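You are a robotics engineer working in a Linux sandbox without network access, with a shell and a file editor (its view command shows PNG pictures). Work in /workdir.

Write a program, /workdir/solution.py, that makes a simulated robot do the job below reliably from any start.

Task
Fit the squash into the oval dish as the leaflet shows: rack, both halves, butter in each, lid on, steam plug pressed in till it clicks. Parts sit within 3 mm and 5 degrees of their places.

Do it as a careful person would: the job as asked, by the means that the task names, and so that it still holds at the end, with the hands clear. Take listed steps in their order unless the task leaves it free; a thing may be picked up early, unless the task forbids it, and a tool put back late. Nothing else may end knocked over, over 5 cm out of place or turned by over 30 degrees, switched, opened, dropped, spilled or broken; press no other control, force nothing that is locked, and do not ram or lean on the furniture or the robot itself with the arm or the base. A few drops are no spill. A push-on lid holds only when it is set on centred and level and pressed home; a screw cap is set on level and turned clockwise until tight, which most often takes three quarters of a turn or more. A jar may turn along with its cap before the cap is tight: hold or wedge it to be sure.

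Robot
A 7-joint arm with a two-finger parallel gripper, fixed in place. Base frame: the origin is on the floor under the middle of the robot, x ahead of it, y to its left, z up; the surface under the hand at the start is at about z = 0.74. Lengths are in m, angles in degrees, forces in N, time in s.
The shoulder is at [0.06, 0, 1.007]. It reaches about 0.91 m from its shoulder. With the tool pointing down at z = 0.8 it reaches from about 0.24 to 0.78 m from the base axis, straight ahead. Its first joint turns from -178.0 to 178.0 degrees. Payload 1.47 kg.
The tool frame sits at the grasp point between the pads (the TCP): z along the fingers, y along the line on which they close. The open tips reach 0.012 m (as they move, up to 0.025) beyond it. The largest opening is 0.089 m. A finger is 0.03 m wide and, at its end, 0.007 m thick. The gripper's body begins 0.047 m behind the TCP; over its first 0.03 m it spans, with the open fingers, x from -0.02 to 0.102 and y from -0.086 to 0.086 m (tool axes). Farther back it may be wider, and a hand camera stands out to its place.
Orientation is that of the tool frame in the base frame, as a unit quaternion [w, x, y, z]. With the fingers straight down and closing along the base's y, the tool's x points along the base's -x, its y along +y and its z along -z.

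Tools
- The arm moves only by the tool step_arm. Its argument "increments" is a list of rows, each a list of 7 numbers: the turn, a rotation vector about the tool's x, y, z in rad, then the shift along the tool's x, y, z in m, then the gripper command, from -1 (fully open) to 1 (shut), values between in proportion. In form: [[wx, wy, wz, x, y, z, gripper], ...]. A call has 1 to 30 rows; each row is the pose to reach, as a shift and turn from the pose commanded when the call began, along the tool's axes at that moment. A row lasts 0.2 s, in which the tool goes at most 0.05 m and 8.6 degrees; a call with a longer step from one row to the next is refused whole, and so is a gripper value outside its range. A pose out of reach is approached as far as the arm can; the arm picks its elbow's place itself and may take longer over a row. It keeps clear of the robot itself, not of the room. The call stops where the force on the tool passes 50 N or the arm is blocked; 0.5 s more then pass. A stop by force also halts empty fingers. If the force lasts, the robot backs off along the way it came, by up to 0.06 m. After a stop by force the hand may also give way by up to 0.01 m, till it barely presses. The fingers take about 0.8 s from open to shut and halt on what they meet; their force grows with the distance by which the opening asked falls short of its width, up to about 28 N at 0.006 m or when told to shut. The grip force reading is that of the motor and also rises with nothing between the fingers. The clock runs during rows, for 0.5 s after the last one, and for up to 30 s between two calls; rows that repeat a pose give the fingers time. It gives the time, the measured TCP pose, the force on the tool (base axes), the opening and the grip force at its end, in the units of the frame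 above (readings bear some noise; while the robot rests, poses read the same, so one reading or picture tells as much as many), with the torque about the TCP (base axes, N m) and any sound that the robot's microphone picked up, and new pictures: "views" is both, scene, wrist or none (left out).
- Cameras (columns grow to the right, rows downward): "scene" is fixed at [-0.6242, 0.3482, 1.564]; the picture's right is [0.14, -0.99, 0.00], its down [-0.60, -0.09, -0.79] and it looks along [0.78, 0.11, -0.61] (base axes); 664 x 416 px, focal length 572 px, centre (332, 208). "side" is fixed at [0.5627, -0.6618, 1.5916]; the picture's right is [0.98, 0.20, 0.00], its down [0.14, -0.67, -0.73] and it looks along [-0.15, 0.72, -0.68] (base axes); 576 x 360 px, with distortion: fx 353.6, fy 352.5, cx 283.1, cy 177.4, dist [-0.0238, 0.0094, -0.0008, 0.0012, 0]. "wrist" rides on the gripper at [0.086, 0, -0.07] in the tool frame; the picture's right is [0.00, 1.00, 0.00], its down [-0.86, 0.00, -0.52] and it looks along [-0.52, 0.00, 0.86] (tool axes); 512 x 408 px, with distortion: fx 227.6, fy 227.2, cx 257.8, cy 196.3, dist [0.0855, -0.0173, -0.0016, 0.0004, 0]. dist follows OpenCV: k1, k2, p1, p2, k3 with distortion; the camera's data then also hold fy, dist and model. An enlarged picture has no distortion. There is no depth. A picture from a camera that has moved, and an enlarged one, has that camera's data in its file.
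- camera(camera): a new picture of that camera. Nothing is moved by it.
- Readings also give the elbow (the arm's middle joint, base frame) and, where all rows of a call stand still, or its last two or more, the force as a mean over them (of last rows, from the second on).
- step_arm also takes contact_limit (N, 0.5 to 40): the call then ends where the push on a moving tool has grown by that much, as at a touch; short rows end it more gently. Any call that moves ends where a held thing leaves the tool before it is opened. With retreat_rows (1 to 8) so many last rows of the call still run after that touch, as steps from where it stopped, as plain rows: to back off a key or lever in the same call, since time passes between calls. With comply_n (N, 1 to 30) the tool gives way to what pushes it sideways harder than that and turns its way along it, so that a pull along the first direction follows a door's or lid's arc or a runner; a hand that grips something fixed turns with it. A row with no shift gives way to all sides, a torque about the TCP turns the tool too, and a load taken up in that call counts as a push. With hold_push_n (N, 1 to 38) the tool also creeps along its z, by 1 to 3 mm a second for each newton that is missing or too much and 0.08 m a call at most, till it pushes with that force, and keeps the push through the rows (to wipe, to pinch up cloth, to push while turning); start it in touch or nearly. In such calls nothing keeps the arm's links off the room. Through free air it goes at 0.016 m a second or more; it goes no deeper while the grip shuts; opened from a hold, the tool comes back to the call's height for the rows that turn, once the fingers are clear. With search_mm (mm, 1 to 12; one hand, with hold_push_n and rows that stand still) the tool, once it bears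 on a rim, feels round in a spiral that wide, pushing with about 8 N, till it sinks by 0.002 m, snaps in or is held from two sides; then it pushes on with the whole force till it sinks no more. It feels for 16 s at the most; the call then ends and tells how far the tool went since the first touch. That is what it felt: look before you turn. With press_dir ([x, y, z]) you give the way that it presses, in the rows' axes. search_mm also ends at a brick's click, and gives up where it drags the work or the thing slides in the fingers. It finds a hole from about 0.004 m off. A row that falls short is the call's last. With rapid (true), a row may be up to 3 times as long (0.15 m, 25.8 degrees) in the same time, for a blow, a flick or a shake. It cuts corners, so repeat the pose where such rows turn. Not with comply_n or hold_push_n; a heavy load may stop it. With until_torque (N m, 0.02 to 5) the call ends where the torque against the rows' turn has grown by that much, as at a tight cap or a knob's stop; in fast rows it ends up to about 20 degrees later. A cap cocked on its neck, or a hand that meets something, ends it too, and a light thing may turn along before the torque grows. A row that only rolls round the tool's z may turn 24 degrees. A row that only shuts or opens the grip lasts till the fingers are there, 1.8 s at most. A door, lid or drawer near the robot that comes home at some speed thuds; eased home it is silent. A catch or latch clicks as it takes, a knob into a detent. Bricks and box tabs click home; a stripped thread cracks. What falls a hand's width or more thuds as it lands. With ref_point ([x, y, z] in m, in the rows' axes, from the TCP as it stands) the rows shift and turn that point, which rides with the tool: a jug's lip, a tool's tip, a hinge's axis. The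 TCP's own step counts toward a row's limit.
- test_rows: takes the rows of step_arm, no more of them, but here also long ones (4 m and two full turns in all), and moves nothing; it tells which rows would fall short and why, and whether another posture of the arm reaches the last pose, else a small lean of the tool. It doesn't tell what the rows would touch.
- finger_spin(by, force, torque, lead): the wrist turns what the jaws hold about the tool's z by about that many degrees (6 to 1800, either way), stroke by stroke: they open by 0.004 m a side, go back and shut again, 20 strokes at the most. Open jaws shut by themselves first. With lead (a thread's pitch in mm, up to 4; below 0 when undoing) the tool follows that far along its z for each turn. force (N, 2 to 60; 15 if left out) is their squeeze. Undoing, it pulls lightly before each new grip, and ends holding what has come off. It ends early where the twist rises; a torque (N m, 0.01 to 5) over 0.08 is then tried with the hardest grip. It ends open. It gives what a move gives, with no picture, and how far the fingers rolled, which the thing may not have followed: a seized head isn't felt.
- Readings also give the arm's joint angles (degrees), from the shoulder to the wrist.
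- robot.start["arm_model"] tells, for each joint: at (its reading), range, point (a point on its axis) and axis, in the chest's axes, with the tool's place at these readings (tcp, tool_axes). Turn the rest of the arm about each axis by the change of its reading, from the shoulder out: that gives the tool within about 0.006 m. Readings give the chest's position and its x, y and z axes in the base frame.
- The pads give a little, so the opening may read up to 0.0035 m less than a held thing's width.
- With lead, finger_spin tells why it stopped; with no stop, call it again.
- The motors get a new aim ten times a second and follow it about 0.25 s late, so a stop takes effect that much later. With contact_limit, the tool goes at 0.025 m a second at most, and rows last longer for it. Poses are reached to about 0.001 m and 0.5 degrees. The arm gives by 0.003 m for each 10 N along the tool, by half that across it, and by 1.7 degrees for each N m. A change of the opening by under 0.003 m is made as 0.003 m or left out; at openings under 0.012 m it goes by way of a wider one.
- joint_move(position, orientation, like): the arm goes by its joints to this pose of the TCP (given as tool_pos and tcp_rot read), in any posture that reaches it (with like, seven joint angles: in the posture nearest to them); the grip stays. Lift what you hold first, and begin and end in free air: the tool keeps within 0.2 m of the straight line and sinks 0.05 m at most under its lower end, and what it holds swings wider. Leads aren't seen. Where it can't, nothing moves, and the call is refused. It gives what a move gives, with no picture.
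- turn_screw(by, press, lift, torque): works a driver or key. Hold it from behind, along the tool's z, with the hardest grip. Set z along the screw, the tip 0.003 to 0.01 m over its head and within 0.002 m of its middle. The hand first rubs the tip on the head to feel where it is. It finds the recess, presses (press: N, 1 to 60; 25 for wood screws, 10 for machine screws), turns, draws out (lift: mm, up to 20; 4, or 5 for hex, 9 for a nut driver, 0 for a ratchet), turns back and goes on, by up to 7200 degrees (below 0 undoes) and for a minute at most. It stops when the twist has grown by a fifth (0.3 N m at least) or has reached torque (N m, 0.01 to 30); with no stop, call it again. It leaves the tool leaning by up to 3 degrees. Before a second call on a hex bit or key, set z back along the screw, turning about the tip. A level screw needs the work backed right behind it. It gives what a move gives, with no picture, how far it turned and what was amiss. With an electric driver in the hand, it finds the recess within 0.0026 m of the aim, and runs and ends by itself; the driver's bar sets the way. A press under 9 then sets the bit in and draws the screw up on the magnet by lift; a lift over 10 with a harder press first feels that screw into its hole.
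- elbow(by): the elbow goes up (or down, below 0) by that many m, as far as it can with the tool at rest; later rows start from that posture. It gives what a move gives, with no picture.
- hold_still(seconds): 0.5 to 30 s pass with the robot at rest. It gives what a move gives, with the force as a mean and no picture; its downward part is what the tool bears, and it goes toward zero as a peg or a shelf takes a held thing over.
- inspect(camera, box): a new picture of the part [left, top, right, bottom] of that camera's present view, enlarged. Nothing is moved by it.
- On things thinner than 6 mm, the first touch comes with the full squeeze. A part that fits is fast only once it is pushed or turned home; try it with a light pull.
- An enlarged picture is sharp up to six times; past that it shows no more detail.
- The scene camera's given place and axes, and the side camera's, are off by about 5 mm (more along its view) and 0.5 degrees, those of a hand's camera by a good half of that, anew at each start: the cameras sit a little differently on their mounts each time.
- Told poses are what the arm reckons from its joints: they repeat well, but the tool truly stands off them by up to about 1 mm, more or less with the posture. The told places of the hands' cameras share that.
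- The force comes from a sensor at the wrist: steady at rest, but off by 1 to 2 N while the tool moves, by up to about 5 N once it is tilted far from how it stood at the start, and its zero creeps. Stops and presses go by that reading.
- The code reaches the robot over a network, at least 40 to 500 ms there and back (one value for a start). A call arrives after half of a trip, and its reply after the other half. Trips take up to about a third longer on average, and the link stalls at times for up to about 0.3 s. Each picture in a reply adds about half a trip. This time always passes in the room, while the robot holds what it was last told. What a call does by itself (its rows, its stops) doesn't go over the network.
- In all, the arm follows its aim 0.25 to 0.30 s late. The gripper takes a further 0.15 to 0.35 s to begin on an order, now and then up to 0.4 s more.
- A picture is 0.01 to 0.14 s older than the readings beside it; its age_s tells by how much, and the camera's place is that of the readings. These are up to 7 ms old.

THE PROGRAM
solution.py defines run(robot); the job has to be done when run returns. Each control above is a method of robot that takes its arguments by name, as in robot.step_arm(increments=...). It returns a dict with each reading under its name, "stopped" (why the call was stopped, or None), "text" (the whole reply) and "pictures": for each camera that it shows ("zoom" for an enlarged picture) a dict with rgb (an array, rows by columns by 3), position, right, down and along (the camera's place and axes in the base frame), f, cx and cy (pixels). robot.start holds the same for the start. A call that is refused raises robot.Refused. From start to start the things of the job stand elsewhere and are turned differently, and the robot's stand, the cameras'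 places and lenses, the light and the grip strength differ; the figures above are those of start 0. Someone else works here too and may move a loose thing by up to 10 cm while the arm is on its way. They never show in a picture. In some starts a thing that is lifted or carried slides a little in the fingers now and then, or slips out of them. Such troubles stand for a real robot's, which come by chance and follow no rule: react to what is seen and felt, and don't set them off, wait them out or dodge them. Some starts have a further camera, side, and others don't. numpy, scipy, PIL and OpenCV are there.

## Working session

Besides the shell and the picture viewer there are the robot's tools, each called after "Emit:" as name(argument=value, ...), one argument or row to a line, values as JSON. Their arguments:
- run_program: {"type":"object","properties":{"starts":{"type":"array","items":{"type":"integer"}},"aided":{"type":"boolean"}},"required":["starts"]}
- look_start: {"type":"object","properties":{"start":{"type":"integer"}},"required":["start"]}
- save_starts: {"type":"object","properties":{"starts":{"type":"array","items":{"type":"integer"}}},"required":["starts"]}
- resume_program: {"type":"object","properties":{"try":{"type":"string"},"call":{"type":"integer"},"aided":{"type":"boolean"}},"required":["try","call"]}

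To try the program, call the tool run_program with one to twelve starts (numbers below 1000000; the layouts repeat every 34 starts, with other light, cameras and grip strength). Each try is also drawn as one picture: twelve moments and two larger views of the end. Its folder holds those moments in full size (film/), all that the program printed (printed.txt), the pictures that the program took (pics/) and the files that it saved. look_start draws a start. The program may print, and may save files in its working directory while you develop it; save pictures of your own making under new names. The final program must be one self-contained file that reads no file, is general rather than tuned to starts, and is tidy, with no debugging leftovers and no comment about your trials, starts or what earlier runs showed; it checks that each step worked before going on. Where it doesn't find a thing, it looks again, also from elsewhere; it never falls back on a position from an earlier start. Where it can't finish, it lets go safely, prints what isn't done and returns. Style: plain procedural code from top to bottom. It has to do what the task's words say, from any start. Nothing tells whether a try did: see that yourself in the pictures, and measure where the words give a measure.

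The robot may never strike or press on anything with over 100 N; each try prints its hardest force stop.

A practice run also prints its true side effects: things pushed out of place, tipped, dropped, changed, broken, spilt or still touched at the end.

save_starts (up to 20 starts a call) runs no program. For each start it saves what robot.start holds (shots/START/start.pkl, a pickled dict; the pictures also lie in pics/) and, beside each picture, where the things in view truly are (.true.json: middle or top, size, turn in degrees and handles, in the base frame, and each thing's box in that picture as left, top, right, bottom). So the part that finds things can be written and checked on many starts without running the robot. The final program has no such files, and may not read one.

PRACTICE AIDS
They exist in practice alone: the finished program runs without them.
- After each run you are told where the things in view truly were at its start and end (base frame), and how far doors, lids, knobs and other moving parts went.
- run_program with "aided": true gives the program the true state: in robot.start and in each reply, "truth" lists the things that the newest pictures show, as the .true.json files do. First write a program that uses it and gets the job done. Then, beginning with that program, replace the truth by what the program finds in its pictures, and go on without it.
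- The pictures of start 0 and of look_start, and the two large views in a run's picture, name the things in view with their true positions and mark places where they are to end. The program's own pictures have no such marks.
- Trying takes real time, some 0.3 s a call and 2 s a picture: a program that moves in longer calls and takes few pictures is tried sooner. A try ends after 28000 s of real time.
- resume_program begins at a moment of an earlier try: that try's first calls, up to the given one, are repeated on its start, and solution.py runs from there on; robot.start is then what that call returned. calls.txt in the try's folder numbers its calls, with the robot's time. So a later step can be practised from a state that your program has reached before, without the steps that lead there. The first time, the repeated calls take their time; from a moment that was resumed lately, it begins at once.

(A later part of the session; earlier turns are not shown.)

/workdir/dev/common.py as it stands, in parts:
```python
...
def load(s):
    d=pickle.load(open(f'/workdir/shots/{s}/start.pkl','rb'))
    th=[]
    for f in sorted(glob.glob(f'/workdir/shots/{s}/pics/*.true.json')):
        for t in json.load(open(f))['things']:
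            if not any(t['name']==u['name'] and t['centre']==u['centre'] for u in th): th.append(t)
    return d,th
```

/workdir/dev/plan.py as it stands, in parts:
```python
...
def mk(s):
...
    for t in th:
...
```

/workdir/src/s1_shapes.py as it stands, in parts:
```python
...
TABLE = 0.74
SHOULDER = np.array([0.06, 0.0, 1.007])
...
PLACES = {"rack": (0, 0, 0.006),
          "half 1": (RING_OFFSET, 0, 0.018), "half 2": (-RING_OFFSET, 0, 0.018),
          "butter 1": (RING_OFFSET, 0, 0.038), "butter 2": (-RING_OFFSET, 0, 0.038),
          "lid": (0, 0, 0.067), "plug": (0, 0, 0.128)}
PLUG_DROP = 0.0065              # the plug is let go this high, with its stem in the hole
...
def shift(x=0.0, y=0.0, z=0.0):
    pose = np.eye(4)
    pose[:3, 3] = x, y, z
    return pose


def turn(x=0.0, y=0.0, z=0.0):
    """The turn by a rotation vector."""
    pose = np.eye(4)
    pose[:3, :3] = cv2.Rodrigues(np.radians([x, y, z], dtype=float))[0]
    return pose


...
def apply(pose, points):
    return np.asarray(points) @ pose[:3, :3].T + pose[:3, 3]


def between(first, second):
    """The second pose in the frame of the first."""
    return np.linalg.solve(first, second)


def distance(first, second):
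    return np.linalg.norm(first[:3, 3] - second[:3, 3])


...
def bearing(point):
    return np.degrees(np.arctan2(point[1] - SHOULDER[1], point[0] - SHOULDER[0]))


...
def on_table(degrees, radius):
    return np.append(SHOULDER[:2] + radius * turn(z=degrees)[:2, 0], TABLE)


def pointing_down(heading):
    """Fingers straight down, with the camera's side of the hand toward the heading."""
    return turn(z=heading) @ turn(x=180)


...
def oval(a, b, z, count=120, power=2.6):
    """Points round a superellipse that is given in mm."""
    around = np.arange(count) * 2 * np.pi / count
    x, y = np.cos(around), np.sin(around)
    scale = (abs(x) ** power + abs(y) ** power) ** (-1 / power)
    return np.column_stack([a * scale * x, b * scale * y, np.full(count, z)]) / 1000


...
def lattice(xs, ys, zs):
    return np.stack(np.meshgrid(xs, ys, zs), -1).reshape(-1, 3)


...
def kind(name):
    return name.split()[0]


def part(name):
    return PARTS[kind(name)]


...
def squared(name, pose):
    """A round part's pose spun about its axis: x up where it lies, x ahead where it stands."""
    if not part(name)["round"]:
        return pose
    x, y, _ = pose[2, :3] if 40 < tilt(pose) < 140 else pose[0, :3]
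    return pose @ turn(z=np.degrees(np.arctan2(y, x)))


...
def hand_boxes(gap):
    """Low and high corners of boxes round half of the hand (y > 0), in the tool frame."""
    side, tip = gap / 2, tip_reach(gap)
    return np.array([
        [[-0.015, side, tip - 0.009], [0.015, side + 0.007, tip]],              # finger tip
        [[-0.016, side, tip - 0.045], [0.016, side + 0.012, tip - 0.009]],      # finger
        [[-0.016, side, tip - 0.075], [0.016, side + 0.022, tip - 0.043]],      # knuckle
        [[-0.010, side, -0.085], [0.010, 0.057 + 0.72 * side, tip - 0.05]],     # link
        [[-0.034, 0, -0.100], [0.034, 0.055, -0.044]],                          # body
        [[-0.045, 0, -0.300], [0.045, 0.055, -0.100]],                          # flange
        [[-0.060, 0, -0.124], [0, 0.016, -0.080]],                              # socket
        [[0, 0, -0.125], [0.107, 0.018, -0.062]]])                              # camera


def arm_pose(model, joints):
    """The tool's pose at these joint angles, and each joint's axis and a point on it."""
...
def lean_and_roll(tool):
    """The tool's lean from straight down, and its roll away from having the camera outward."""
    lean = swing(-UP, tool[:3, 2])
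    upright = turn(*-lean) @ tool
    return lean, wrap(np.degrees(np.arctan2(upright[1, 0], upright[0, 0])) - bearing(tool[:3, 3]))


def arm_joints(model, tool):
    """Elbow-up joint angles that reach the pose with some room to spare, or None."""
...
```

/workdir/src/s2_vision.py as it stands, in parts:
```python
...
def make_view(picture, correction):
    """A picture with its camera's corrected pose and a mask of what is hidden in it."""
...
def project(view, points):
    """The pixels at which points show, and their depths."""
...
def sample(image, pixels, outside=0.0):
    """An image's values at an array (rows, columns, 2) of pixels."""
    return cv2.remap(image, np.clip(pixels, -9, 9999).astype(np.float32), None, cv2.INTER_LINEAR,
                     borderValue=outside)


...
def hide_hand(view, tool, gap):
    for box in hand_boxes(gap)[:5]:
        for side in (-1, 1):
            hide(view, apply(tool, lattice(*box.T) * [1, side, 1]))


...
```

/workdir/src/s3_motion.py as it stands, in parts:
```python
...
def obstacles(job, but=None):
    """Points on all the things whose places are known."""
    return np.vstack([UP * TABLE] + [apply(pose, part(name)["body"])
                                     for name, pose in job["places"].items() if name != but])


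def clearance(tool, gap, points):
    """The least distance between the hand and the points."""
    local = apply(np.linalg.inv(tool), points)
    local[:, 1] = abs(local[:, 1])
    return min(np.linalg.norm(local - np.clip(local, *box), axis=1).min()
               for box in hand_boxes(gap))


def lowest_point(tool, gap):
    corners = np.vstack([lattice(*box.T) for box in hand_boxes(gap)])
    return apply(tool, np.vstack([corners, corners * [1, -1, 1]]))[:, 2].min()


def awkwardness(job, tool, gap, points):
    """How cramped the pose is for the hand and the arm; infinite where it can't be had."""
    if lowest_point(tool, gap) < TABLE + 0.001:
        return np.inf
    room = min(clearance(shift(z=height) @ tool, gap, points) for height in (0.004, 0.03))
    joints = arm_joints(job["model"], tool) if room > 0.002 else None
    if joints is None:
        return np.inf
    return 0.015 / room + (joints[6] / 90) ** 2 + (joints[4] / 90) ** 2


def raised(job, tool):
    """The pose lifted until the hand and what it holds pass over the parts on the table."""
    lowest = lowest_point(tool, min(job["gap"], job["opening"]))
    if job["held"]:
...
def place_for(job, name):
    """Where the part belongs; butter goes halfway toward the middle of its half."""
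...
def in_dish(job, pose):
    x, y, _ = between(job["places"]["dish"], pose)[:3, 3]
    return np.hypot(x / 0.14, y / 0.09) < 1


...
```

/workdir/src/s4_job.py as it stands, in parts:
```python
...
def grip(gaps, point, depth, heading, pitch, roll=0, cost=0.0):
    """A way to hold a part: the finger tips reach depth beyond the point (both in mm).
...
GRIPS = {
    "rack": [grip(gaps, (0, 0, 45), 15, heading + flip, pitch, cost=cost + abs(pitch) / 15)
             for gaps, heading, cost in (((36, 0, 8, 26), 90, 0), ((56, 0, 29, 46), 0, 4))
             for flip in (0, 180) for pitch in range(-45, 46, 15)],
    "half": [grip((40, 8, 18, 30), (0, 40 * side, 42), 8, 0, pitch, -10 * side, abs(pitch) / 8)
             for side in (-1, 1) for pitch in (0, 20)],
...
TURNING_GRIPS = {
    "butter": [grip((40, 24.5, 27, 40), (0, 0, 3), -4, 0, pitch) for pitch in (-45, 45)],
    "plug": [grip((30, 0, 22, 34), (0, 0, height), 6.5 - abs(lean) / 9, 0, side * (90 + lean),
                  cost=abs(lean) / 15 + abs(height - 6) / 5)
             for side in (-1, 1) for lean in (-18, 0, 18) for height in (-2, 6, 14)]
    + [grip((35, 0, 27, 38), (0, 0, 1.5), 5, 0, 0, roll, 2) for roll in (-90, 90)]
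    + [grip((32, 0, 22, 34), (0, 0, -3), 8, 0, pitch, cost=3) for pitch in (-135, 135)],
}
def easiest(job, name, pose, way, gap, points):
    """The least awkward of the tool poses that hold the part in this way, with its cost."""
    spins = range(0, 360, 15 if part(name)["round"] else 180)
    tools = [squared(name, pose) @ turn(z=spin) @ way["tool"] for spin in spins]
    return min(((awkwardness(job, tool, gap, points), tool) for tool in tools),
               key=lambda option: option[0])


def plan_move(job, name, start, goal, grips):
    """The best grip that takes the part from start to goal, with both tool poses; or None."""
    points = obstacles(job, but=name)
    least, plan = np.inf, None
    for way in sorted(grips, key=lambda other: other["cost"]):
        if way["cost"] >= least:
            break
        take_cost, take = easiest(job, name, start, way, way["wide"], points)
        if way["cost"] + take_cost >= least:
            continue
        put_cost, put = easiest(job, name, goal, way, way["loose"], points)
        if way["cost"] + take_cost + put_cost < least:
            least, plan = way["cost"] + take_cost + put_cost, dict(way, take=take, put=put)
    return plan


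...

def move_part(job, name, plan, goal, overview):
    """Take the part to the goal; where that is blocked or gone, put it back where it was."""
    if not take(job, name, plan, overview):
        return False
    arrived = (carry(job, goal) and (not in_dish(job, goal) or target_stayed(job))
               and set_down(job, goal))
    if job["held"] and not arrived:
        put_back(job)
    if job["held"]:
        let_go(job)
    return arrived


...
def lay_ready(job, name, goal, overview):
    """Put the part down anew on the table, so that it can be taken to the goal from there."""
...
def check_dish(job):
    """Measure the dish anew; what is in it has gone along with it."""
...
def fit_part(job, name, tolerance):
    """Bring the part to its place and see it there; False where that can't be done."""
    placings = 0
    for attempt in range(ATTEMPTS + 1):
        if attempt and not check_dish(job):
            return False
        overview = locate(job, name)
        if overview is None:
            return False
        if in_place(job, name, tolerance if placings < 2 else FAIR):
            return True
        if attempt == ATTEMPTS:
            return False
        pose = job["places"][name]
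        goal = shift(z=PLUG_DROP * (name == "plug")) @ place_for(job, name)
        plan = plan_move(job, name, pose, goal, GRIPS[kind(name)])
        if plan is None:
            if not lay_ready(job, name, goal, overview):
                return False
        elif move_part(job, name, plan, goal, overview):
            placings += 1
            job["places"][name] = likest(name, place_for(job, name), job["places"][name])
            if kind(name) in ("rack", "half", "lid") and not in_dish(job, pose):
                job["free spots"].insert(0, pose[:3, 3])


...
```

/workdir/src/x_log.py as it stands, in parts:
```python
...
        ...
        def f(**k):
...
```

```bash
import pickle as _pk, time as _tm, traceback as _tb, sys as _sys
_LOG = dict(pics=[], fits=[], calls=[]); _S = dict(t=0, truth=None, depth=0)
_NAMES={'rack':('steaming rack',.03),'half':('small squash half',.025),'butter':('herb butter round',.009),'lid':('domed lid',.0303),'plug':('steam plug',.0015),'dish':('oval dish',.037),'stand':('plug stand',.007)}
np.set_printoptions(suppress=True, precision=1, linewidth=200)
def _err(name, T):
    n, h = _NAMES[kind(name)]; c = apply(T, [0, 0, h])
    o = '%s tilt %.1f' % (c * 1e3, tilt(T))
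    ts = [t for t in _S['truth'] or [] if t['name'] == n]
    if ts:
        t = min(ts, key=lambda t: np.linalg.norm(t['centre'] - c))
        o += ' ERR %s ttilt %s' % ((c - t['centre']) * 1e3, t['tilt'])
        if not part(name)['round']: o += ' dyaw %.1f' % (wrap(2 * (np.degrees(np.arctan2(T[1, 0], T[0, 0])) - t['yaw'])) / 2)
    return o
def _say(*a): print('%6.1f' % _S['t'], ' ' * _S['depth'], *a)
class _Proxy:
    def __init__(s, r): s._r = r; s.start = r.start; s.Refused = r.Refused
    def __getattr__(s, n):
        def f(**k):
            r = getattr(s._r, n)(**k); _S['t'] = r.get('t', _S['t'])
            _LOG['calls'].append((n, {a: b for a, b in r.items() if a not in ('pictures', 'text')}))
            if r.get('pictures'):
                _S['truth'] = r.get('truth'); j = _S['job']
                for p in r['pictures'].values():
                    p['id'] = len(_LOG['pics']) + 1
                    _LOG['pics'].append(dict(pic=dict(p, rgb=cv2.imencode('.png', np.asarray(p['rgb']))[1]), T=j['tool'], gap=j['gap'], truth=r.get('truth'), corr=j['correction'], held=j['held'], places=dict(j['places']), call=len(_LOG['calls'])))
            if r.get('stopped') or r.get('heard'): _say('call', len(_LOG['calls']), 'STOP', (r.get('stopped') or '')[:90], 'heard', r.get('heard'), 'F', r.get('force'), r.get('tool_pos'))
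            return r
        return f
def _trace(fn, show):
    g = globals()[fn]
    def w(*a, **k):
        if a and isinstance(a[0], dict) and 'robot' in a[0]: _S['job'] = a[0]
        _S['depth'] += 1
        try: r = g(*a, **k)
        finally: _S['depth'] -= 1
        o = show(r, *a, **k)
        if o is not None: _say(fn, o)
        return r
    globals()[fn] = w
def _fit(r, views, name, start, span, doubt=None, pivot=None):
    who = _sys._getframe(2).f_code.co_name
    if who in ('locate', 'take', 'target_stayed', 'notice'):
        _LOG['fits'].append(dict(who=who, ids=[v.get('id') for v in views], name=name, start=start, pose=r[0], share=r[1], doubt=doubt))
        return '%s %s pics %s share %.2f %s' % (who, name, [v.get('id') for v in views], r[1], _err(name, r[0]))
def _tl(T): return '%s lean %.0f roll %.0f' % (T[:3, 3] * 1e3, 180 - tilt(T), lean_and_roll(T)[1])
def _last(): return next(c for n, c in reversed(_LOG['calls']) if 'joint angles' in c)
_trace('take_readings', lambda r, *a: None)
_trace('fit', _fit); _trace('measure', _fit)
_trace('fit_glass', lambda r, v, p, s: 'contrast %.1f %s' % (r[1], _err('lid', r[0])))
_trace('fit_mount', lambda r, s, k: 'corr %s %s miss %.2f holes %s %s' % (r[0][:3, 3] * 1e3, turn_vector(r[0]) * 10, r[2], [len(x[1]) for x in s], _err('rack', r[1])))
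_trace('fit_leaflet', lambda r, *a: '%s yaw %.0f' % (apply(r, [0, .0965, 0]) * 1e3, turn_vector(r)[2]) + str([(t['centre'], t['yaw']) for p in _LOG['pics'] for t in p['truth'] or [] if 'leaflet' in t['name']][:1]))
_trace('follow', lambda r, j, p, **k: None if r or _last().get('stopped') else 'FELL SHORT %s of %s %s' % (_tl(j['tool']), _tl(p[-1]), _last()['joint angles']))
_trace('plan_move', lambda r, j, n, *a: '%s ' % n + ('NONE' if r is None else 'take %s put %s w %.0f' % (_tl(r['take']), _tl(r['put']), r['width'] * 1e3)))
_trace('take', lambda r, j, n, *a: '%s %s gap %s grip %s call %d %s' % (n, r, j['gap'], _last()['grasp_force'], len(_LOG['calls']), _last()['joint angles']))
_trace('check_hold', lambda r, j, *a: '%s pic %d gap %s ' % (r, len(_LOG['pics']), j['gap']) + (_err(j['held'], j['tool'] @ j['in hand']) + ' inhand %s' % (j['in hand'][:3, 3] * 1e3) if j['held'] else 'LOST'))
_trace('set_down', lambda r, j, g: '%s ' % r + ('off %s F %s %s' % ((j['tool'] - tool_for(j, g))[:3, 3] * 1e3, j['force'], _last()['joint angles']) if j['held'] else ''))
_trace('in_place', lambda r, j, n, t: '%s %s off %s' % (n, r, (j['places'][n] - place_for(j, n))[:3, 3] * 1e3))
_trace('press_plug', lambda r, j: '%s %s' % (r, [c['force'] for n, c in _LOG['calls'][-26:] if 'force' in c and c['force'][2] > 3]))
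for _n in ('survey', 'calibrate', 'fit_part', 'lay_ready', 'put_back', 'target_stayed', 'move_part'):
    _trace(_n, lambda r, j, *a: '%s -> %s' % (a[0] if a else '', r))
_trace('go_to_see', lambda r, j, *a, **k: None if r else 'FAILED %s' % (a,))
_run = run
def run(robot):
    t = _tm.time(), _tm.process_time()
    try: _run(_Proxy(robot))
    except Exception: print(_tb.format_exc())
    print('real %.0f s cpu %.0f s calls %d pics %d' % (_tm.time() - t[0], _tm.process_time() - t[1], len(_LOG['calls']), len(_LOG['pics'])))
    _pk.dump(_LOG, open('log.pkl', 'wb'))
EOF
cat > build.sh <<'EOF'
#!/bin/sh
# ./build.sh dev -> with logging;  ./build.sh -> final
cd /workdir; cat src/s1_shapes.py src/s2_vision.py src/s3_motion.py src/s4_job.py > solution.py
cp solution.py dev/sol.py
[ "$1" = dev ] && cat src/x_log.py >> solution.py
python3 -c "import ast;ast.parse(open('solution.py').read())"; wc -l solution.py
EOF
chmod +x build.sh; ./build.sh dev
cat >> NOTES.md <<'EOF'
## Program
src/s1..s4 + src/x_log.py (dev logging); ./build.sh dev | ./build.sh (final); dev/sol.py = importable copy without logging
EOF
cat > dev/plan.py <<'EOF'
import sys,time; sys.path.insert(0,'/workdir')
from dev.common import *
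from dev.sol import *
NAMES={'rack':('steaming rack',.03),'half':('small squash half',.025),'butter':('herb butter round',.009),'lid':('domed lid',.0303),'plug':('steam plug',.0015),'dish':('oval dish',.037),'stand':('plug stand',.007)}
def tpose(k,t): return shift(*t['centre'])@turn(z=t['yaw'])@(turn(y=-90) if t['tilt']>45 else shift())@shift(z=-NAMES[k][1])
def mk(s):
    d,th=load(s); P={}
    for k,(n,h) in NAMES.items():
        for i,t in enumerate([t for t in th if t['name']==n]): P[k+(' %d'%(i+1) if k in('half','butter') else '')]=tpose(k,t)
    for t in th:
        if 'leaflet' in t['name']: P['leaflet']=shift(*t['centre'][:2],TABLE)@turn(z=t['yaw'])@shift(y=-.0965)
    return dict(model=d['arm_model'],places=P,held=None,gap=.089,opening=.089)
if __name__=='__main__':
  for s in range(int(sys.argv[1]),int(sys.argv[2])):
    job=mk(s); o='%2d'%s; t0=time.time()
    for n in PLACES:
        g=shift(z=PLUG_DROP*(n=='plug'))@place_for(job,n); p=plan_move(job,n,job['places'][n],g,GRIPS[kind(n)])
        f=lambda T:'%.0f/%.0f'%(180-tilt(T),lean_and_roll(T)[1])
        o+=' | %s '%n[0]+('NONE' if p is None else f(p['take'])+' '+f(p['put'])+('E' if n=='rack' and p['width']>.02 else ''))
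        if n=='plug' and p: o+=str(np.round(arm_joints(job['model'],p['put'])).astype(int))
        job['places'][n]=place_for(job,n)
    print(o,'%.0fs'%(time.time()-t0),flush=True)
EOF
export OMP_NUM_THREADS=1 OPENBLAS_NUM_THREADS=1; (python3 dev/plan.py 0 17 > /tmp/p1.txt 2>&1 & python3 dev/plan.py 17 34 > /tmp/p2.txt 2>&1; wait); cat /tmp/p1.txt /tmp/p2.txt
```

```text
1275 solution.py
 0 | r 0/69 0/1 | h 10/31 10/-45 | h 10/-15 10/-54 | b 0/-49 0/19 | b 0/59 0/2 | l 0/-16 0/16 | p NONE 2s
 1 | r 15/-55 15/-74 | h 10/-9 10/-22 | h 10/4 10/-26 | b 0/-2 0/5 | b 0/-1 0/8 | l 0/-14 0/16 | p 8/62 82/-101[ 65  62  -1  62 -62 112 132] 2s
 2 | r 0/-73 0/-78 | h 10/-11 10/-29 | h 10/-1 10/-34 | b 0/2 0/12 | b 0/-13 0/15 | l 14/-34 14/28 | p 8/42 82/120[  23   75    1   38   54  131 -130] 3s
 3 | r 15/-60 15/82 | h 10/-19 10/32 | h 10/-10 10/-42 | b 0/-21 0/-1 | b 0/26 0/0 | l 14/21 14/-8 | p 8/67 82/-0[ 46  45   0 127   0 -74   0] 3s
 4 | r 0/-31 0/65 | h 10/23 10/9 | h 10/-16 10/13 | b 0/-18 0/14 | b 0/14 0/8 | l 0/36 0/-40 | p 8/111 82/-126[ 71  73  -1  41 -50 134 134] 2s
 5 | r 30/36 30/0E | h 10/-8 10/-31 | h 10/-0 10/44 | b 0/-16 0/10 | b 0/1 0/10 | l 0/13 0/-15 | p NONE 2s
 6 | r 30/22 30/-79E | h 10/-9 10/-50 | h 10/-14 10/64 | b 0/-26 0/22 | b 0/-54 0/-9 | l 0/23 0/-34 | p 8/-163 82/121[   7   67    1   52   50  128 -137] 2s
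 7 | r 0/-2 0/-80 | h 10/-18 10/-26 | h 10/-9 10/51 | b 0/-21 0/0 | b 0/-33 0/3 | l 14/17 14/-20 | p NONE 3s
 8 | r 0/41 0/-90 | h 10/-17 10/-28 | h 10/-10 10/47 | b 0/-9 0/-17 | b 0/23 0/-17 | l 14/-26 14/31 | p NONE 2s
 9 | r 0/88 0/83 | h 10/-24 10/-33 | h 10/-17 10/26 | b 0/-15 0/-6 | b 0/1 0/-8 | l 28/13 28/-7 | p 8/-99 82/-7[ 59  44  -1 130  13 -76   0] 3s
10 | r 0/-36 0/-4 | h 10/-18 10/-54 | h 10/1 10/44 | b 0/-37 0/-12 | b 0/12 0/3 | l 14/-5 14/72 | p 8/158 82/132[  29   66    0   53   41  134 -144] 3s
11 | r 45/-36 45/99E | h 10/39 10/62 | h 10/-11 10/-51 | b 0/-28 0/-11 | b 0/-56 0/21 | l 0/-50 0/39 | p NONE 2s
12 | r 0/-42 0/-78 | h 10/18 10/-28 | h 10/-15 10/-22 | b 0/-1 0/22 | b 0/-30 0/19 | l 0/-14 0/12 | p NONE 2s
13 | r 0/-55 0/3 | h 10/41 10/51 | h 10/-4 10/-45 | b 0/-24 0/9 | b 0/-36 0/-3 | l 0/-0 0/3 | p NONE 2s
14 | r 45/43 45/6E | h 10/-9 10/43 | h 10/-7 10/-34 | b 0/-39 0/-21 | b 0/65 0/-22 | l 0/-23 0/36 | p NONE 2s
15 | r 30/-2 30/-75E | h 10/-51 10/-27 | h 10/-3 10/-33 | b 0/-30 0/22 | b 0/-71 0/7 | l 0/-34 0/31 | p 8/-68 82/-122[ 54  60   0  64 -46 126 142] 2s
16 | r 0/-15 0/-84 | h 10/-21 10/54 | h 10/-17 10/-22 | b 0/-21 0/5 | b 0/-4 0/4 | l 0/29 0/-24 | p NONE 2s
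17 | r 15/-25 15/9E | h 10/-13 10/-27 | h 10/-9 10/50 | b 0/-8 0/-1 | b 0/8 0/2 | l 0/-21 0/24 | p NONE 2s
18 | r 15/-49 15/-86 | h 10/-15 10/-27 | h 10/-23 10/49 | b 0/-18 0/-15 | b 0/28 0/-14 | l 0/8 0/-11 | p NONE 2s
19 | r 15/19 15/1 | h 10/-32 10/52 | h 10/-4 10/44 | b 0/-53 0/-20 | b 0/69 0/10 | l 0/29 0/-14 | p 8/37 82/124[  19   65    1   55   47  130 -140] 2s
20 | r 0/-64 0/-87 | h 10/-9 10/40 | h 10/-16 10/-36 | b 0/-34 0/22 | b 0/14 0/21 | l 14/20 14/-27 | p 8/-121 82/7[ 47  45   2 129 -12 -76   0] 3s
21 | r 0/-54 0/4 | h 10/-35 10/-43 | h 10/-7 10/-52 | b 0/-46 0/21 | b 0/46 0/5 | l 0/-0 0/-11 | p 8/3 82/-139[ 66  68   0  49 -37 138 147] 2s
22 | r 0/-68 0/-6 | h 10/38 10/46 | h 10/-7 10/39 | b 0/-30 0/19 | b 0/-57 0/6 | l 0/38 0/-51 | p NONE 1s
23 | r 0/59 0/7 | h 10/-22 10/-46 | h 10/-35 10/-39 | b 0/-29 0/-19 | b 0/-11 0/-5 | l 0/35 0/-38 | p NONE 1s
24 | r 0/-52 0/88 | h 10/-15 10/43 | h 10/-13 10/-32 | b 0/-16 0/-21 | b 0/31 0/-21 | l 0/-12 0/-2 | p NONE 2s
25 | r 0/-25 0/3 | h 10/47 10/57 | h 10/-66 10/49 | b 0/-17 0/-1 | b 0/-74 0/-14 | l 0/-1 0/-12 | p 8/37 82/-114[ 62  84  -2  23 -62 130 120] 2s
26 | r 0/68 0/-4 | h 10/64 10/55 | h 10/-10 10/-60 | b 0/-39 0/13 | b 0/55 0/-2 | l 0/-19 0/11 | p NONE 2s
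27 | r 0/19 0/3 | h 10/-48 10/52 | h 10/-25 10/-46 | b 0/-11 0/10 | b 0/-24 0/-4 | l 0/-31 0/33 | p NONE 2s
28 | r 45/27 45/-93E | h 10/50 10/45 | h 10/-7 10/-52 | b 0/-41 0/3 | b 0/66 0/-10 | l 0/36 0/-32 | p NONE 2s
29 | r 0/-38 0/4 | h 10/-13 10/-39 | h 10/-16 10/-47 | b 0/-32 0/-4 | b 0/-58 0/-21 | l 0/-18 0/19 | p 8/-88 82/139[  24   67    0   51   36  138 -148] 2s
30 | r 30/-58 30/10 | h 10/58 10/-36 | h 10/-1 10/-42 | b 0/-46 0/-2 | b 0/61 0/-15 | l 0/10 0/-20 | p NONE 2s
31 | r 0/-40 0/4 | h 10/33 10/56 | h 10/-7 10/48 | b 0/-36 0/-16 | b 0/27 0/15 | l 42/-16 42/4 | p NONE 3s
32 | r 0/75 0/-2 | h 10/40 10/46 | h 10/-20 10/-52 | b 0/-43 0/4 | b 0/64 0/-10 | l 0/39 0/-32 | p NONE 1s
33 | r 0/25 0/2 | h 10/53 10/-45 | h 10/-4 10/-53 | b 0/-47 0/19 | b 0/47 0/3 | l 0/-20 0/32 | p NONE 1s
```

```bash
cd /workdir && export OMP_NUM_THREADS=1 && python3 - <<'EOF'
from dev.plan import *
m=mk(4)['model']
for lean in (82,70,60):
  print('lean',lean)
  for r in (.33,.38,.43,.48,.53,.58,.63,.68):
    o=''
    for h in range(0,181,15):
        T=shift(*on_table(40,r))@shift(z=.145)@pointing_down(40+h)@turn(y=lean)@shift(z=-.018)
        q=arm_joints(m,T); o+=' %9s'%('-' if q is None else '%d/%d'%(q[4],q[5]))
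    print(r,o)
for s in range(34):
    job=mk(s)
    for n in list(PLACES)[:-1]: job['places'][n]=place_for(job,n)
    w=GRIPS['plug'][0]; P=obstacles(job,'plug'); p=job['places']['plug']; T=squared('plug',p)@w['tool']
    print(s,'r %.2f roll %.0f room %.0f ik %s put %.1f dish r %.2f'%(np.linalg.norm(p[:2,3]-SHOULDER[:2]),lean_and_roll(T)[1],clearance(T,w['wide'],P)*1e3,arm_joints(job['model'],T) is not None,easiest(job,'plug',shift(z=PLUG_DROP)@place_for(job,'plug'),w,.034,P)[0],np.linalg.norm(job['places']['dish'][:2,3]-SHOULDER[:2])))
EOF
```

```text
lean 82
0.33          -         -         -         -         -         -         -         -         -         -         -         -         -
0.38          -         -         -         -         -         -    55/101    47/109    39/118         -         -         -         -
0.43          -         -         -         -         -     69/93    58/101    50/111    43/122    37/135         -         -         -
0.48          -         -         -         -     85/84     72/92    61/102    53/113    48/127         -         -         -         -
0.53          -         -         -    105/74     88/82     74/91    64/103    57/116         -         -         -         -         -
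0.58      0/-81         -         -    106/71     89/80     75/90    66/104         -         -         -         -         -         -
0.63      0/-74         -         -    107/68     89/78     76/90    69/105         -         -         -         -         -         -
0.68      0/-67         -    127/56    106/65     89/76     77/90         -         -         -         -         -         -         -
lean 70
0.33          -         -         -     82/68     69/77     58/85     49/92     41/99         -         -         -         -         -
0.38          -         -    111/53     90/66     74/75     62/84     52/92    43/100    35/109         -         -         -         -
0.43      0/-82         -    116/53     95/64     78/74     65/83     54/92    46/102    38/113    31/124         -         -         -
0.48      0/-75         -    119/52     98/62     80/72     67/82     56/93    48/104    41/117    38/136         -         -         -
0.53      0/-68         -    121/50     99/60     82/71     68/82     58/94    50/108    48/127         -         -         -         -
0.58      0/-62         -    121/47     99/58     82/69     69/81     59/95    54/113         -         -         -         -         -
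0.63      0/-56         -    120/44     98/55     82/68     69/82     60/98         -         -         -         -         -         -
0.68      0/-50         -    117/41     96/53     80/67     68/83         -         -         -         -         -         -         -
lean 60
0.33          -         -         -     78/56     65/68     55/77     46/84     38/91         -         -         -         -         -
0.38          -         -    105/37     84/54     70/66     59/75     49/84     40/93    32/101         -         -         -         -
0.43          -         -    110/38     89/52     73/64     61/74     51/84     42/94    34/104    27/114         -         -         -
0.48      0/-53         -    112/38     91/51     75/63     62/74     52/85     43/97    36/109    30/122         -         -         -
0.53      0/-49    141/25    112/36     91/49     75/62     63/74     53/86    45/100    39/116         -         -         -         -
0.58      0/-44    139/23    111/35     90/48     75/61     62/74     53/88    46/105         -         -         -         -         -
0.63      0/-39    137/19    108/32     88/46     73/60     62/75     53/92         -         -         -         -         -         -
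0.68      0/-33    132/14    103/30     85/45     71/60     60/77         -         -         -         -         -         -         -
0 r 0.28 roll -111 room 0 ik True put 5.2 dish r 0.43
1 r 0.65 roll 62 room 50 ik True put 5.0 dish r 0.56
2 r 0.56 roll 42 room 2 ik True put 4.8 dish r 0.51
3 r 0.43 roll 67 room 18 ik True put 2.4 dish r 0.63
4 r 0.31 roll 111 room 77 ik True put 4.9 dish r 0.49
5 r 0.63 roll -61 room 0 ik True put 2.4 dish r 0.60
6 r 0.34 roll -163 room 15 ik True put 4.9 dish r 0.49
7 r 0.69 roll -13 room 41 ik False put 2.3 dish r 0.58
8 r 0.47 roll -179 room 117 ik False put 4.8 dish r 0.54
9 r 0.38 roll -99 room 26 ik True put 2.3 dish r 0.61
10 r 0.44 roll 158 room 102 ik True put 5.1 dish r 0.45
11 r 0.69 roll -67 room 2 ik True put 4.9 dish r 0.54
12 r 0.77 roll -177 room 11 ik False put 2.4 dish r 0.56
13 r 0.71 roll 34 room 0 ik False put 2.3 dish r 0.58
14 r 0.64 roll -140 room 0 ik True put 4.7 dish r 0.54
15 r 0.64 roll -68 room 39 ik True put 5.1 dish r 0.46
16 r 0.60 roll -25 room 0 ik True put 4.9 dish r 0.53
17 r 0.62 roll -177 room 0 ik False put 5.0 dish r 0.54
18 r 0.47 roll -24 room 0 ik True put 2.4 dish r 0.65
19 r 0.61 roll 37 room 11 ik True put 5.0 dish r 0.47
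20 r 0.40 roll -121 room 59 ik True put 2.4 dish r 0.62
21 r 0.59 roll 3 room 44 ik True put 5.2 dish r 0.43
22 r 0.70 roll -67 room 7 ik False put 4.9 dish r 0.54
23 r 0.29 roll 3 room 0 ik True put 4.7 dish r 0.50
24 r 0.53 roll -19 room 0 ik True put 4.8 dish r 0.48
25 r 0.40 roll 37 room 48 ik True put 4.6 dish r 0.55
26 r 0.65 roll 171 room 0 ik False put 4.9 dish r 0.46
27 r 0.53 roll -108 room 0 ik True put 4.9 dish r 0.53
28 r 0.68 roll -82 room 0 ik True put 4.8 dish r 0.55
29 r 0.59 roll -88 room 17 ik True put 5.2 dish r 0.43
30 r 0.74 roll 110 room 22 ik False put 4.9 dish r 0.55
31 r 0.36 roll 28 room 0 ik True put 4.8 dish r 0.52
32 r 0.33 roll 11 room 0 ik True put 4.8 dish r 0.49
33 r 0.62 roll -178 room 0 ik False put 5.0 dish r 0.45
```

```bash
cd /workdir && export OMP_NUM_THREADS=1 && python3 - <<'EOF'
from dev.plan import *
from dev.mont import mont
L=pickle.load(open('runs/007_start9/log.pkl','rb'))
ims=[]
for l in L[:4]:
    v=make_view(l['pic'],shift()); T=l['T']
    side=abs(T[:3,1]@v['pose'][:3,2])>.7
    u=np.arange(-.115,.115,.0005); z=np.arange(-.17,.035,.0005)
    P=lattice(u,z,[0]); P=np.c_[P[:,0],P[:,2],P[:,1]] if side else np.c_[P[:,2],P[:,0],P[:,1]]
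    im=np.uint8(255*sample(v['rgb'],project(v,apply(T,P))[0].reshape(len(z),len(u),2))[...,::-1]**.5).copy()
    for b in hand_boxes(l['gap']):
        k=0 if side else 1
        cv2.rectangle(im,(int((b[0,k]+.115)*2e3),int((b[0,2]+.17)*2e3)),(int((b[1,k]+.115)*2e3),int((b[1,2]+.17)*2e3)),(0,255,255),1)
    ims.append(im)
cv2.imwrite('/tmp/m1.png',np.hstack([ims[0],ims[2],ims[3]]))
for s in range(34):
    job=mk(s); P=job['places']; d=between(P['dish'],P['plug']); W=oval(143,91,74,400)[:,:2]-d[:2,3]; i=np.linalg.norm(W,axis=1).argmin()
    print(s,'wall %.0f head-to-wall angle %.0f'%(np.linalg.norm(W[i])*1e3,np.degrees(np.arccos(W[i]@d[:2,2]/np.linalg.norm(W[i])))),'stand %.0f'%(distance(P['stand'],P['plug'])*1e3) if 'stand' in P else '',end='; ')
EOF
```

```text
0 wall 59 head-to-wall angle 114 stand 291; 1 wall 67 head-to-wall angle 173 ; 2 wall 65 head-to-wall angle 145 stand 54; 3 wall 77 head-to-wall angle 105 stand 227; 4 wall 102 head-to-wall angle 172 ; 5 wall 65 head-to-wall angle 42 ; 6 wall 55 head-to-wall angle 145 ; 7 wall 105 head-to-wall angle 101 ; 8 wall 192 head-to-wall angle 74 ; 9 wall 90 head-to-wall angle 101 ; 10 wall 168 head-to-wall angle 98 ; 11 wall 64 head-to-wall angle 105 stand 212; 12 wall 114 head-to-wall angle 30 stand 193; 13 wall 37 head-to-wall angle 149 ; 14 wall 55 head-to-wall angle 101 stand 301; 15 wall 105 head-to-wall angle 100 stand 198; 16 wall 57 head-to-wall angle 81 stand 61; 17 wall 57 head-to-wall angle 66 ; 18 wall 42 head-to-wall angle 11 stand 229; 19 wall 53 head-to-wall angle 142 stand 185; 20 wall 88 head-to-wall angle 154 ; 21 wall 73 head-to-wall angle 173 stand 98; 22 wall 70 head-to-wall angle 100 ; 23 wall 119 head-to-wall angle 13 stand 244; 24 wall 66 head-to-wall angle 91 stand 57; 25 wall 117 head-to-wall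 angle 90 stand 200; 26 wall 93 head-to-wall angle 7 stand 176; 27 wall 36 head-to-wall angle 10 ; 28 wall 45 head-to-wall angle 91 stand 120; 29 wall 90 head-to-wall angle 77 ; 30 wall 96 head-to-wall angle 77 stand 230; 31 wall 73 head-to-wall angle 25 stand 332; 32 wall 78 head-to-wall angle 22 ; 33 wall 75 head-to-wall angle 12 ; 
```

View /tmp/m1.png

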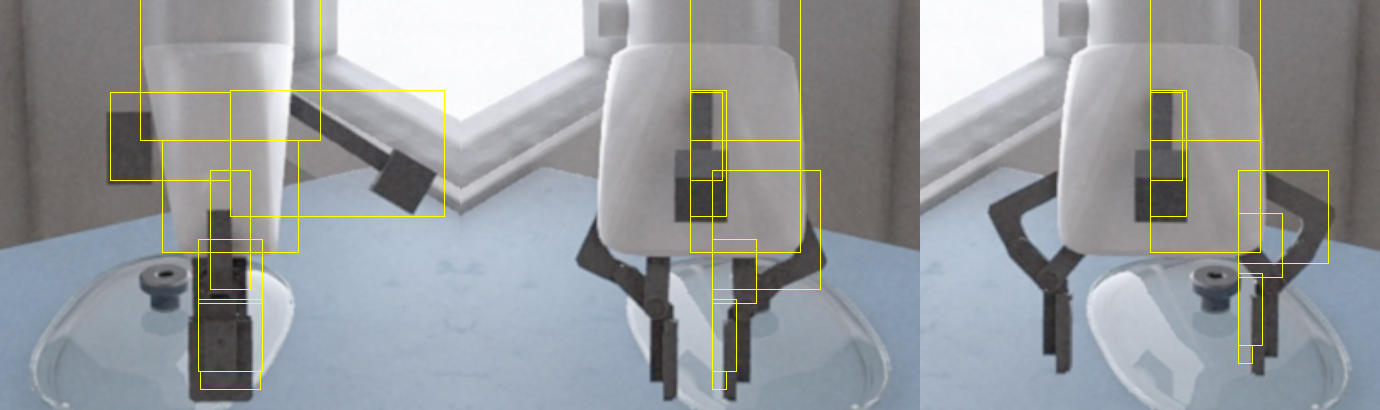

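```bash
cd /workdir && cat > dev/ed.py <<'EOF'
import glob
def rep(old,new,cnt=1):
    hits=[f for f in sorted(glob.glob('/workdir/src/s[1-4]*.py'))+['/workdir/src/x_log.py'] if old in open(f).read()]
    assert len(hits)==1,(hits,old)
    s=open(hits[0]).read(); assert s.count(old)==cnt,(s.count(old),old)
    open(hits[0],'w').write(s.replace(old,new))
def fn(name,new):
    hits=[f for f in sorted(glob.glob('/workdir/src/s[1-4]*.py')) if '\ndef %s('%name in open(f).read()]
    assert len(hits)==1,name
    s=open(hits[0]).read(); a=s.index('\ndef %s('%name)+1; b=s.find('\n\n\n',a)
    s=s[:a]+(new.strip('\n')+(s[b:] if b>0 else '\n') if new else s[b+3:])
    open(hits[0],'w').write(s)
EOF
python3 - <<'EOF'
from dev.ed import *
rep('''        [[-0.010, side, -0.085], [0.010, 0.057 + 0.72 * side, tip - 0.05]],     # link
        [[-0.034, 0, -0.100], [0.034, 0.055, -0.044]],                          # body
''','''        [[-0.008, side, -0.070], [0.008, side + 0.037, tip - 0.047]],           # link
        [[-0.008, side, -0.085], [0.008, 0.056 + 0.72 * side, tip - 0.057]],    # link's bend
        [[-0.028, 0, -0.070], [0.028, 0.053, -0.045]],                          # palm
        [[-0.034, 0, -0.100], [0.034, 0.054, -0.070]],                          # body
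''')
rep("hand_boxes(gap)[:5]","hand_boxes(gap)[:7]")
rep('''    "plug": [grip((30, 0, 22, 34), (0, 0, height), 6.5 - abs(lean) / 9, 0, side * (90 + lean),
                  cost=abs(lean) / 15 + abs(height - 6) / 5)
             for side in (-1, 1) for lean in (-18, 0, 18) for height in (-2, 6, 14)]
    + [grip((35, 0, 27, 38), (0, 0, 1.5), 5, 0, 0, roll, 2) for roll in (-90, 90)]
''','''    "plug": [grip((30, 0, 22, 34), (0, 0, 6.5 + lean / 4), depth, 0, side * (90 + lean),
                  cost=abs(lean) / 15) for side in (-1, 1)
             for lean, depth in ((0, 7), (-20, 4), (20, 4), (-40, -1), (40, -1))]
    + [grip((35, 0, 27, 38), (aside, 0, 1.5), 6, 0, 0, roll, cost=2)
       for aside in (-8, 8) for roll in (-90, 90)]
''')
fn('awkwardness','''
def awkwardness(job, tool, gap, points):
    """How cramped the pose is for the hand and the arm; infinite where it can't be had."""
    if lowest_point(tool, gap) < TABLE + 0.001:
        return np.inf
    room = min(clearance(shift(z=height) @ tool, gap, points) for height in (0.003, 0.03))
    joints = arm_joints(job["model"], tool) if room > 0.002 else None
    if joints is None:
        return np.inf
    wrist = arm_pose(job["model"], joints)[2][5:, None]
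    room = min(room, np.linalg.norm(points - wrist, axis=2).min() - 0.085)
    bends = (joints[4:] - [0, 65, 0]) / [120, 90, 90]
    return 0.015 / room + bends @ bends if room > 0.002 else np.inf
''')
fn('lay_ready','''
def plan_detour(job, name, goal):
    """A place on the table from which the part can go to the goal, and a plan to lay it there."""
    pose, rest = job["places"][name], part(name)["rests"][0]
    spots = job["free spots"] + ([] if in_dish(job, pose) else [pose[:3, 3]])
    for drop in (0, 0.007):
        for spot in spots:
            for side in (0, 50, -50):
                ready = shift(*spot[:2], TABLE) @ turn(z=bearing(spot) + 180 + side) @ rest
                if plan_move(job, name, ready, goal, GRIPS[kind(name)]):
                    plan = plan_move(job, name, pose, shift(z=drop) @ ready,
                                     TURNING_GRIPS.get(kind(name), GRIPS[kind(name)]))
                    if plan:
                        return plan
    return None
''')
rep("dict(way, take=take, put=put)","dict(way, take=take, put=put, goal=goal)")
rep('''            least, plan = way["cost"] + take_cost + put_cost, dict''','''            least = way["cost"] + take_cost + put_cost
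            plan = dict''')
rep('''def move_part(job, name, plan, goal, overview):
    """Take the part to the goal; where that is blocked or gone, put it back where it was."""
''','''def move_part(job, name, plan, overview):
    """Take the part to the plan's goal; where that is blocked or gone, put it back."""
    goal = plan["goal"]
''')
rep('''            if not lay_ready(job, name, goal, overview):
                return False
        elif move_part(job, name, plan, goal, overview):''','''            plan = plan_detour(job, name, goal)
            if plan is None:
                return False
            move_part(job, name, plan, overview)
        elif move_part(job, name, plan, overview):''')
rep("'lay_ready', ","")
rep('''        if attempt and not check_dish(job):''','''        if attempt and name != "plug" and not (name == "lid" and placings) and not check_dish(job):''')
s=open('dev/plan.py').read()
s=s.replace("        if n=='plug' and p:","        if p is None:\n            p=plan_detour(job,n,g); o+=' DETOUR '+('NONE' if p is None else f(p['take'])+' '+f(p['put'])+' w%.0f room %.0f'%(p['width']*1e3,1e3*clearance(p['take'],p['wide'],obstacles(job,n))))\n        elif n=='plug':")
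s=s.replace("        job['places'][n]=place_for","        if n[0]=='h': job['free spots'].append(job['places'][n][:3,3])\n        job['places'][n]=place_for").replace("opening=.089)","opening=.089,**{'free spots':[]})")
open('dev/plan.py','w').write(s)
EOF
./build.sh dev; export OMP_NUM_THREADS=1 OPENBLAS_NUM_THREADS=1; (python3 dev/plan.py 0 17 > /tmp/p1.txt 2>&1 & python3 dev/plan.py 17 34 > /tmp/p2.txt 2>&1; wait); cat /tmp/p1.txt /tmp/p2.txt | cut -d'|' -f1,8
```

```text
1283 solution.py
 0 | p 8/-111 82/-112[ 77  46   0  89 -48 115 148] 2s
 1 | p 8/62 82/-101[ 65  62  -1  62 -62 112 132] 2s
 2 | p 8/42 82/120[  23   75    1   38   54  131 -130] 3s
 3 | p 8/67 82/-92[ 70  70  -2  49 -69 106 123] 3s
 4 | p 8/111 82/103[  21   50    0   83   56  111 -142] 2s
 5 | p NONE DETOUR 20/-62 20/0 w22 room 19 3s
 6 | p 8/-163 82/121[   7   67    1   52   50  128 -137] 3s
 7 | p NONE DETOUR 0/-13 0/-0 w22 room 39 3s
 8 | p NONE DETOUR 30/91 30/-90 w27 room 167 3s
 9 | p 8/-99 82/-99[ 77  79  -2  32 -68 115 118] 3s
10 | p 8/158 82/-112[ 76  49   0  83 -49 116 146] 3s
11 | p 8/-67 82/-109[ 57  68  -1  52 -58 120 131] 2s
12 | p NONE DETOUR 20/3 20/-131 w22 room 33 3s
13 | p NONE DETOUR NONE 5s
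14 | p NONE DETOUR 15/-51 0/91 w27 room 33 3s
15 | p 8/-68 82/107[   2   48    0   85   52  113 -144] 2s
16 | p NONE DETOUR 30/64 15/90 w27 room 11 2s
17 | p NONE DETOUR 30/93 30/-90 w27 room 32 3s
18 | p NONE DETOUR 20/-24 20/0 w22 room 18 3s
19 | p 8/37 82/110[  16   52    0   79   52  116 -143] 2s
20 | p 8/-121 82/98[  29   79    2   32   68  114 -118] 3s
21 | p 8/3 82/-124[ 71  55   0  72 -42 125 147] 2s
22 | p NONE DETOUR 0/-68 0/0 w22 room 5 2s
23 | p NONE DETOUR 0/3 0/-49 w22 room 14 2s
24 | p NONE DETOUR 30/70 15/90 w27 room 23 2s
25 | p 8/37 82/-114[ 62  84  -2  23 -62 130 120] 2s
26 | p NONE DETOUR 30/81 30/-90 w27 room 26 2s
27 | p NONE DETOUR 20/-109 20/0 w22 room 12 2s
28 | p NONE DETOUR 0/7 15/90 w27 room 22 3s
29 | p 8/-88 82/-105[ 72  42   0  96 -52 110 148] 2s
30 | p NONE DETOUR 20/110 20/0 w22 room 23 3s
31 | p NONE DETOUR 20/29 20/0 w22 room 35 4s
32 | p NONE DETOUR 0/-79 30/-90 w27 room 14 2s
33 | p NONE DETOUR 0/92 30/-90 w27 room 7 2s
```

Emit:
run_program(
  starts=[4],
  aided=true,
)

```text
start 4: the program ran to its end; ended at 280 s after 180 calls; force stops 0; side effects: none; picture: runs/008_start4/film.png
truly, at the start (base frame, m): oval dish middle [0.379, 0.366, 0.777], turned 24.0 degrees; steaming rack middle [0.626, 0.01, 0.77], turned -120.0 degrees; small squash half middle [0.444, 0.11, 0.765], turned -45.0 degrees; herb butter round middle [0.147, 0.406, 0.753], turned -26.0 degrees; small squash half middle [0.549, 0.187, 0.765], turned -145.0 degrees; herb butter round middle [0.169, 0.45, 0.753], turned -26.0 degrees; domed lid middle [0.07, 0.65, 0.77], turned 140.0 degrees; steam plug middle [0.142, 0.298, 0.751], turned 8.0 degrees; squash leaflet middle [0.625, 0.575, 0.873], turned -49.0 degrees
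truly, at the end (base frame, m): oval dish middle [0.379, 0.366, 0.777], turned 24.0 degrees; steaming rack middle [0.379, 0.367, 0.776], turned 25.0 degrees; small squash half middle [0.323, 0.34, 0.783], turned 15.0 degrees; herb butter round middle [0.323, 0.34, 0.787], turned -117.0 degrees; small squash half middle [0.434, 0.391, 0.783], turned -85.0 degrees; herb butter round middle [0.436, 0.393, 0.787], turned -86.0 degrees; domed lid middle [0.07, 0.65, 0.77], turned 140.0 degrees; steam plug middle [0.142, 0.298, 0.751], turned 8.0 degrees
 ERR [-0.4 -0.8 -1.3] ttilt 1 inhand [-2.4  0.  36.7]
 170.5    set_down True off [ 0.3  0.1 -0.2] F [0.2 0.2 0.3] [52.8, 24.5, -6.7, 111.8, 2.4, 42.3, 30.0]
 173.6   move_part butter 1 -> True
 178.4   measure locate dish pics [49] share 1.00 [379.2 366.2 777. ] tilt 0.0 ERR [ 0.2  0.2 -0. ] ttilt 0 dyaw 0.8
 178.4   measure locate butter 1 pics [50] share 0.79 [436.4 393.6 787. ] tilt 0.0 ERR [ 0.4  0.6 -0. ] ttilt 0
 178.4   in_place butter 1 True off [1.3 1.1 0. ]
 178.4  fit_part butter 1 -> True
 181.4   measure locate butter 2 pics [51] share 1.00 [147.2 405.8 753. ] tilt 0.0 ERR [ 0.2 -0.2  0. ] ttilt 0
 181.4   in_place butter 2 False off [-176.    65.8  -34. ]
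 181.4   plan_move butter 2 take [147.2 405.8 779.2] lean 0 roll 27 put [323.2 340.  813.2] lean 0 roll -37 w 27
 186.9     measure take butter 2 pics [51, 52] share 1.00 [147.4 406.  752.9] tilt 0.0 ERR [ 0.4 -0.  -0.1] ttilt 0
 189.5     measure take butter 2 pics [51, 53] share 0.84 [147.3 405.9 752.9] tilt 0.0 ERR [ 0.3 -0.1 -0.1] ttilt 0
 191.3     fit take butter 2 pics [54] share 0.83 [148.  406.3 752.9] tilt 0.0 ERR [ 1.   0.3 -0.1] ttilt 0
 191.3    take butter 2 True gap 0.0269 grip 3.9 call 125 [76.7, 10.4, 1.1, 140.3, -0.4, 29.4, -26.9]
 193.7    check_hold True pic 55 gap 0.0269 [148.  405.7 838.2] tilt 1.6 ERR [ 1.  -0.3 -1.8] ttilt 0 inhand [-1.4  0.5 35.9]
 197.9    check_hold True pic 56 gap 0.0269 [323.5 340.8 838.7] tilt 0.2 ERR [-0.5 -0.2 -1.3] ttilt 1 inhand [-1.4  0.5 35.9]
 197.9     fit target_stayed dish pics [57] share 0.87 [379.5 366.8 776.9] tilt 0.0 ERR [ 0.5  0.8 -0.1] ttilt 0 dyaw 0.6
 197.9    target_stayed  -> True
 200.7     check_hold True pic 58 gap 0.0269 [323.2 340.1 798.6] tilt 0.2 ERR [-0.8 -0.9 -1.4] ttilt 1 inhand [-1.4  0.5 35.9]
 204.2    set_down True off [-0.1 -0.3 -0.7] F [0.  0.5 0.3] [58.7, 6.8, -6.2, 137.7, -0.1, 34.3, 38.2]
 207.3   move_part butter 2 -> True
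 212.2   measure locate dish pics [59] share 1.00 [378.8 365.9 777. ] tilt 0.0 ERR [-0.2 -0.1 -0. ] ttilt 0 dyaw 0.8
 212.2   measure locate butter 2 pics [60] share 0.81 [324.1 340.5 787. ] tilt 0.0 ERR [ 1.1  0.5 -0. ] ttilt 0
 212.2   in_place butter 2 True off [1.3 0.8 0. ]
 212.2  fit_part butter 2 -> True
 212.2   measure locate rack pics [61] share 0.47 [379.6 367.  776. ] tilt 0.0 ERR [ 0.6 -0.   0. ] ttilt 0 dyaw 0.1
 278.5   survey ['rack'] -> False
 278.5  fit_part rack -> False
Not done: rack, lid, plug, click (rack has left its place).
real 322 s cpu 9 s calls 180 pics 81
```

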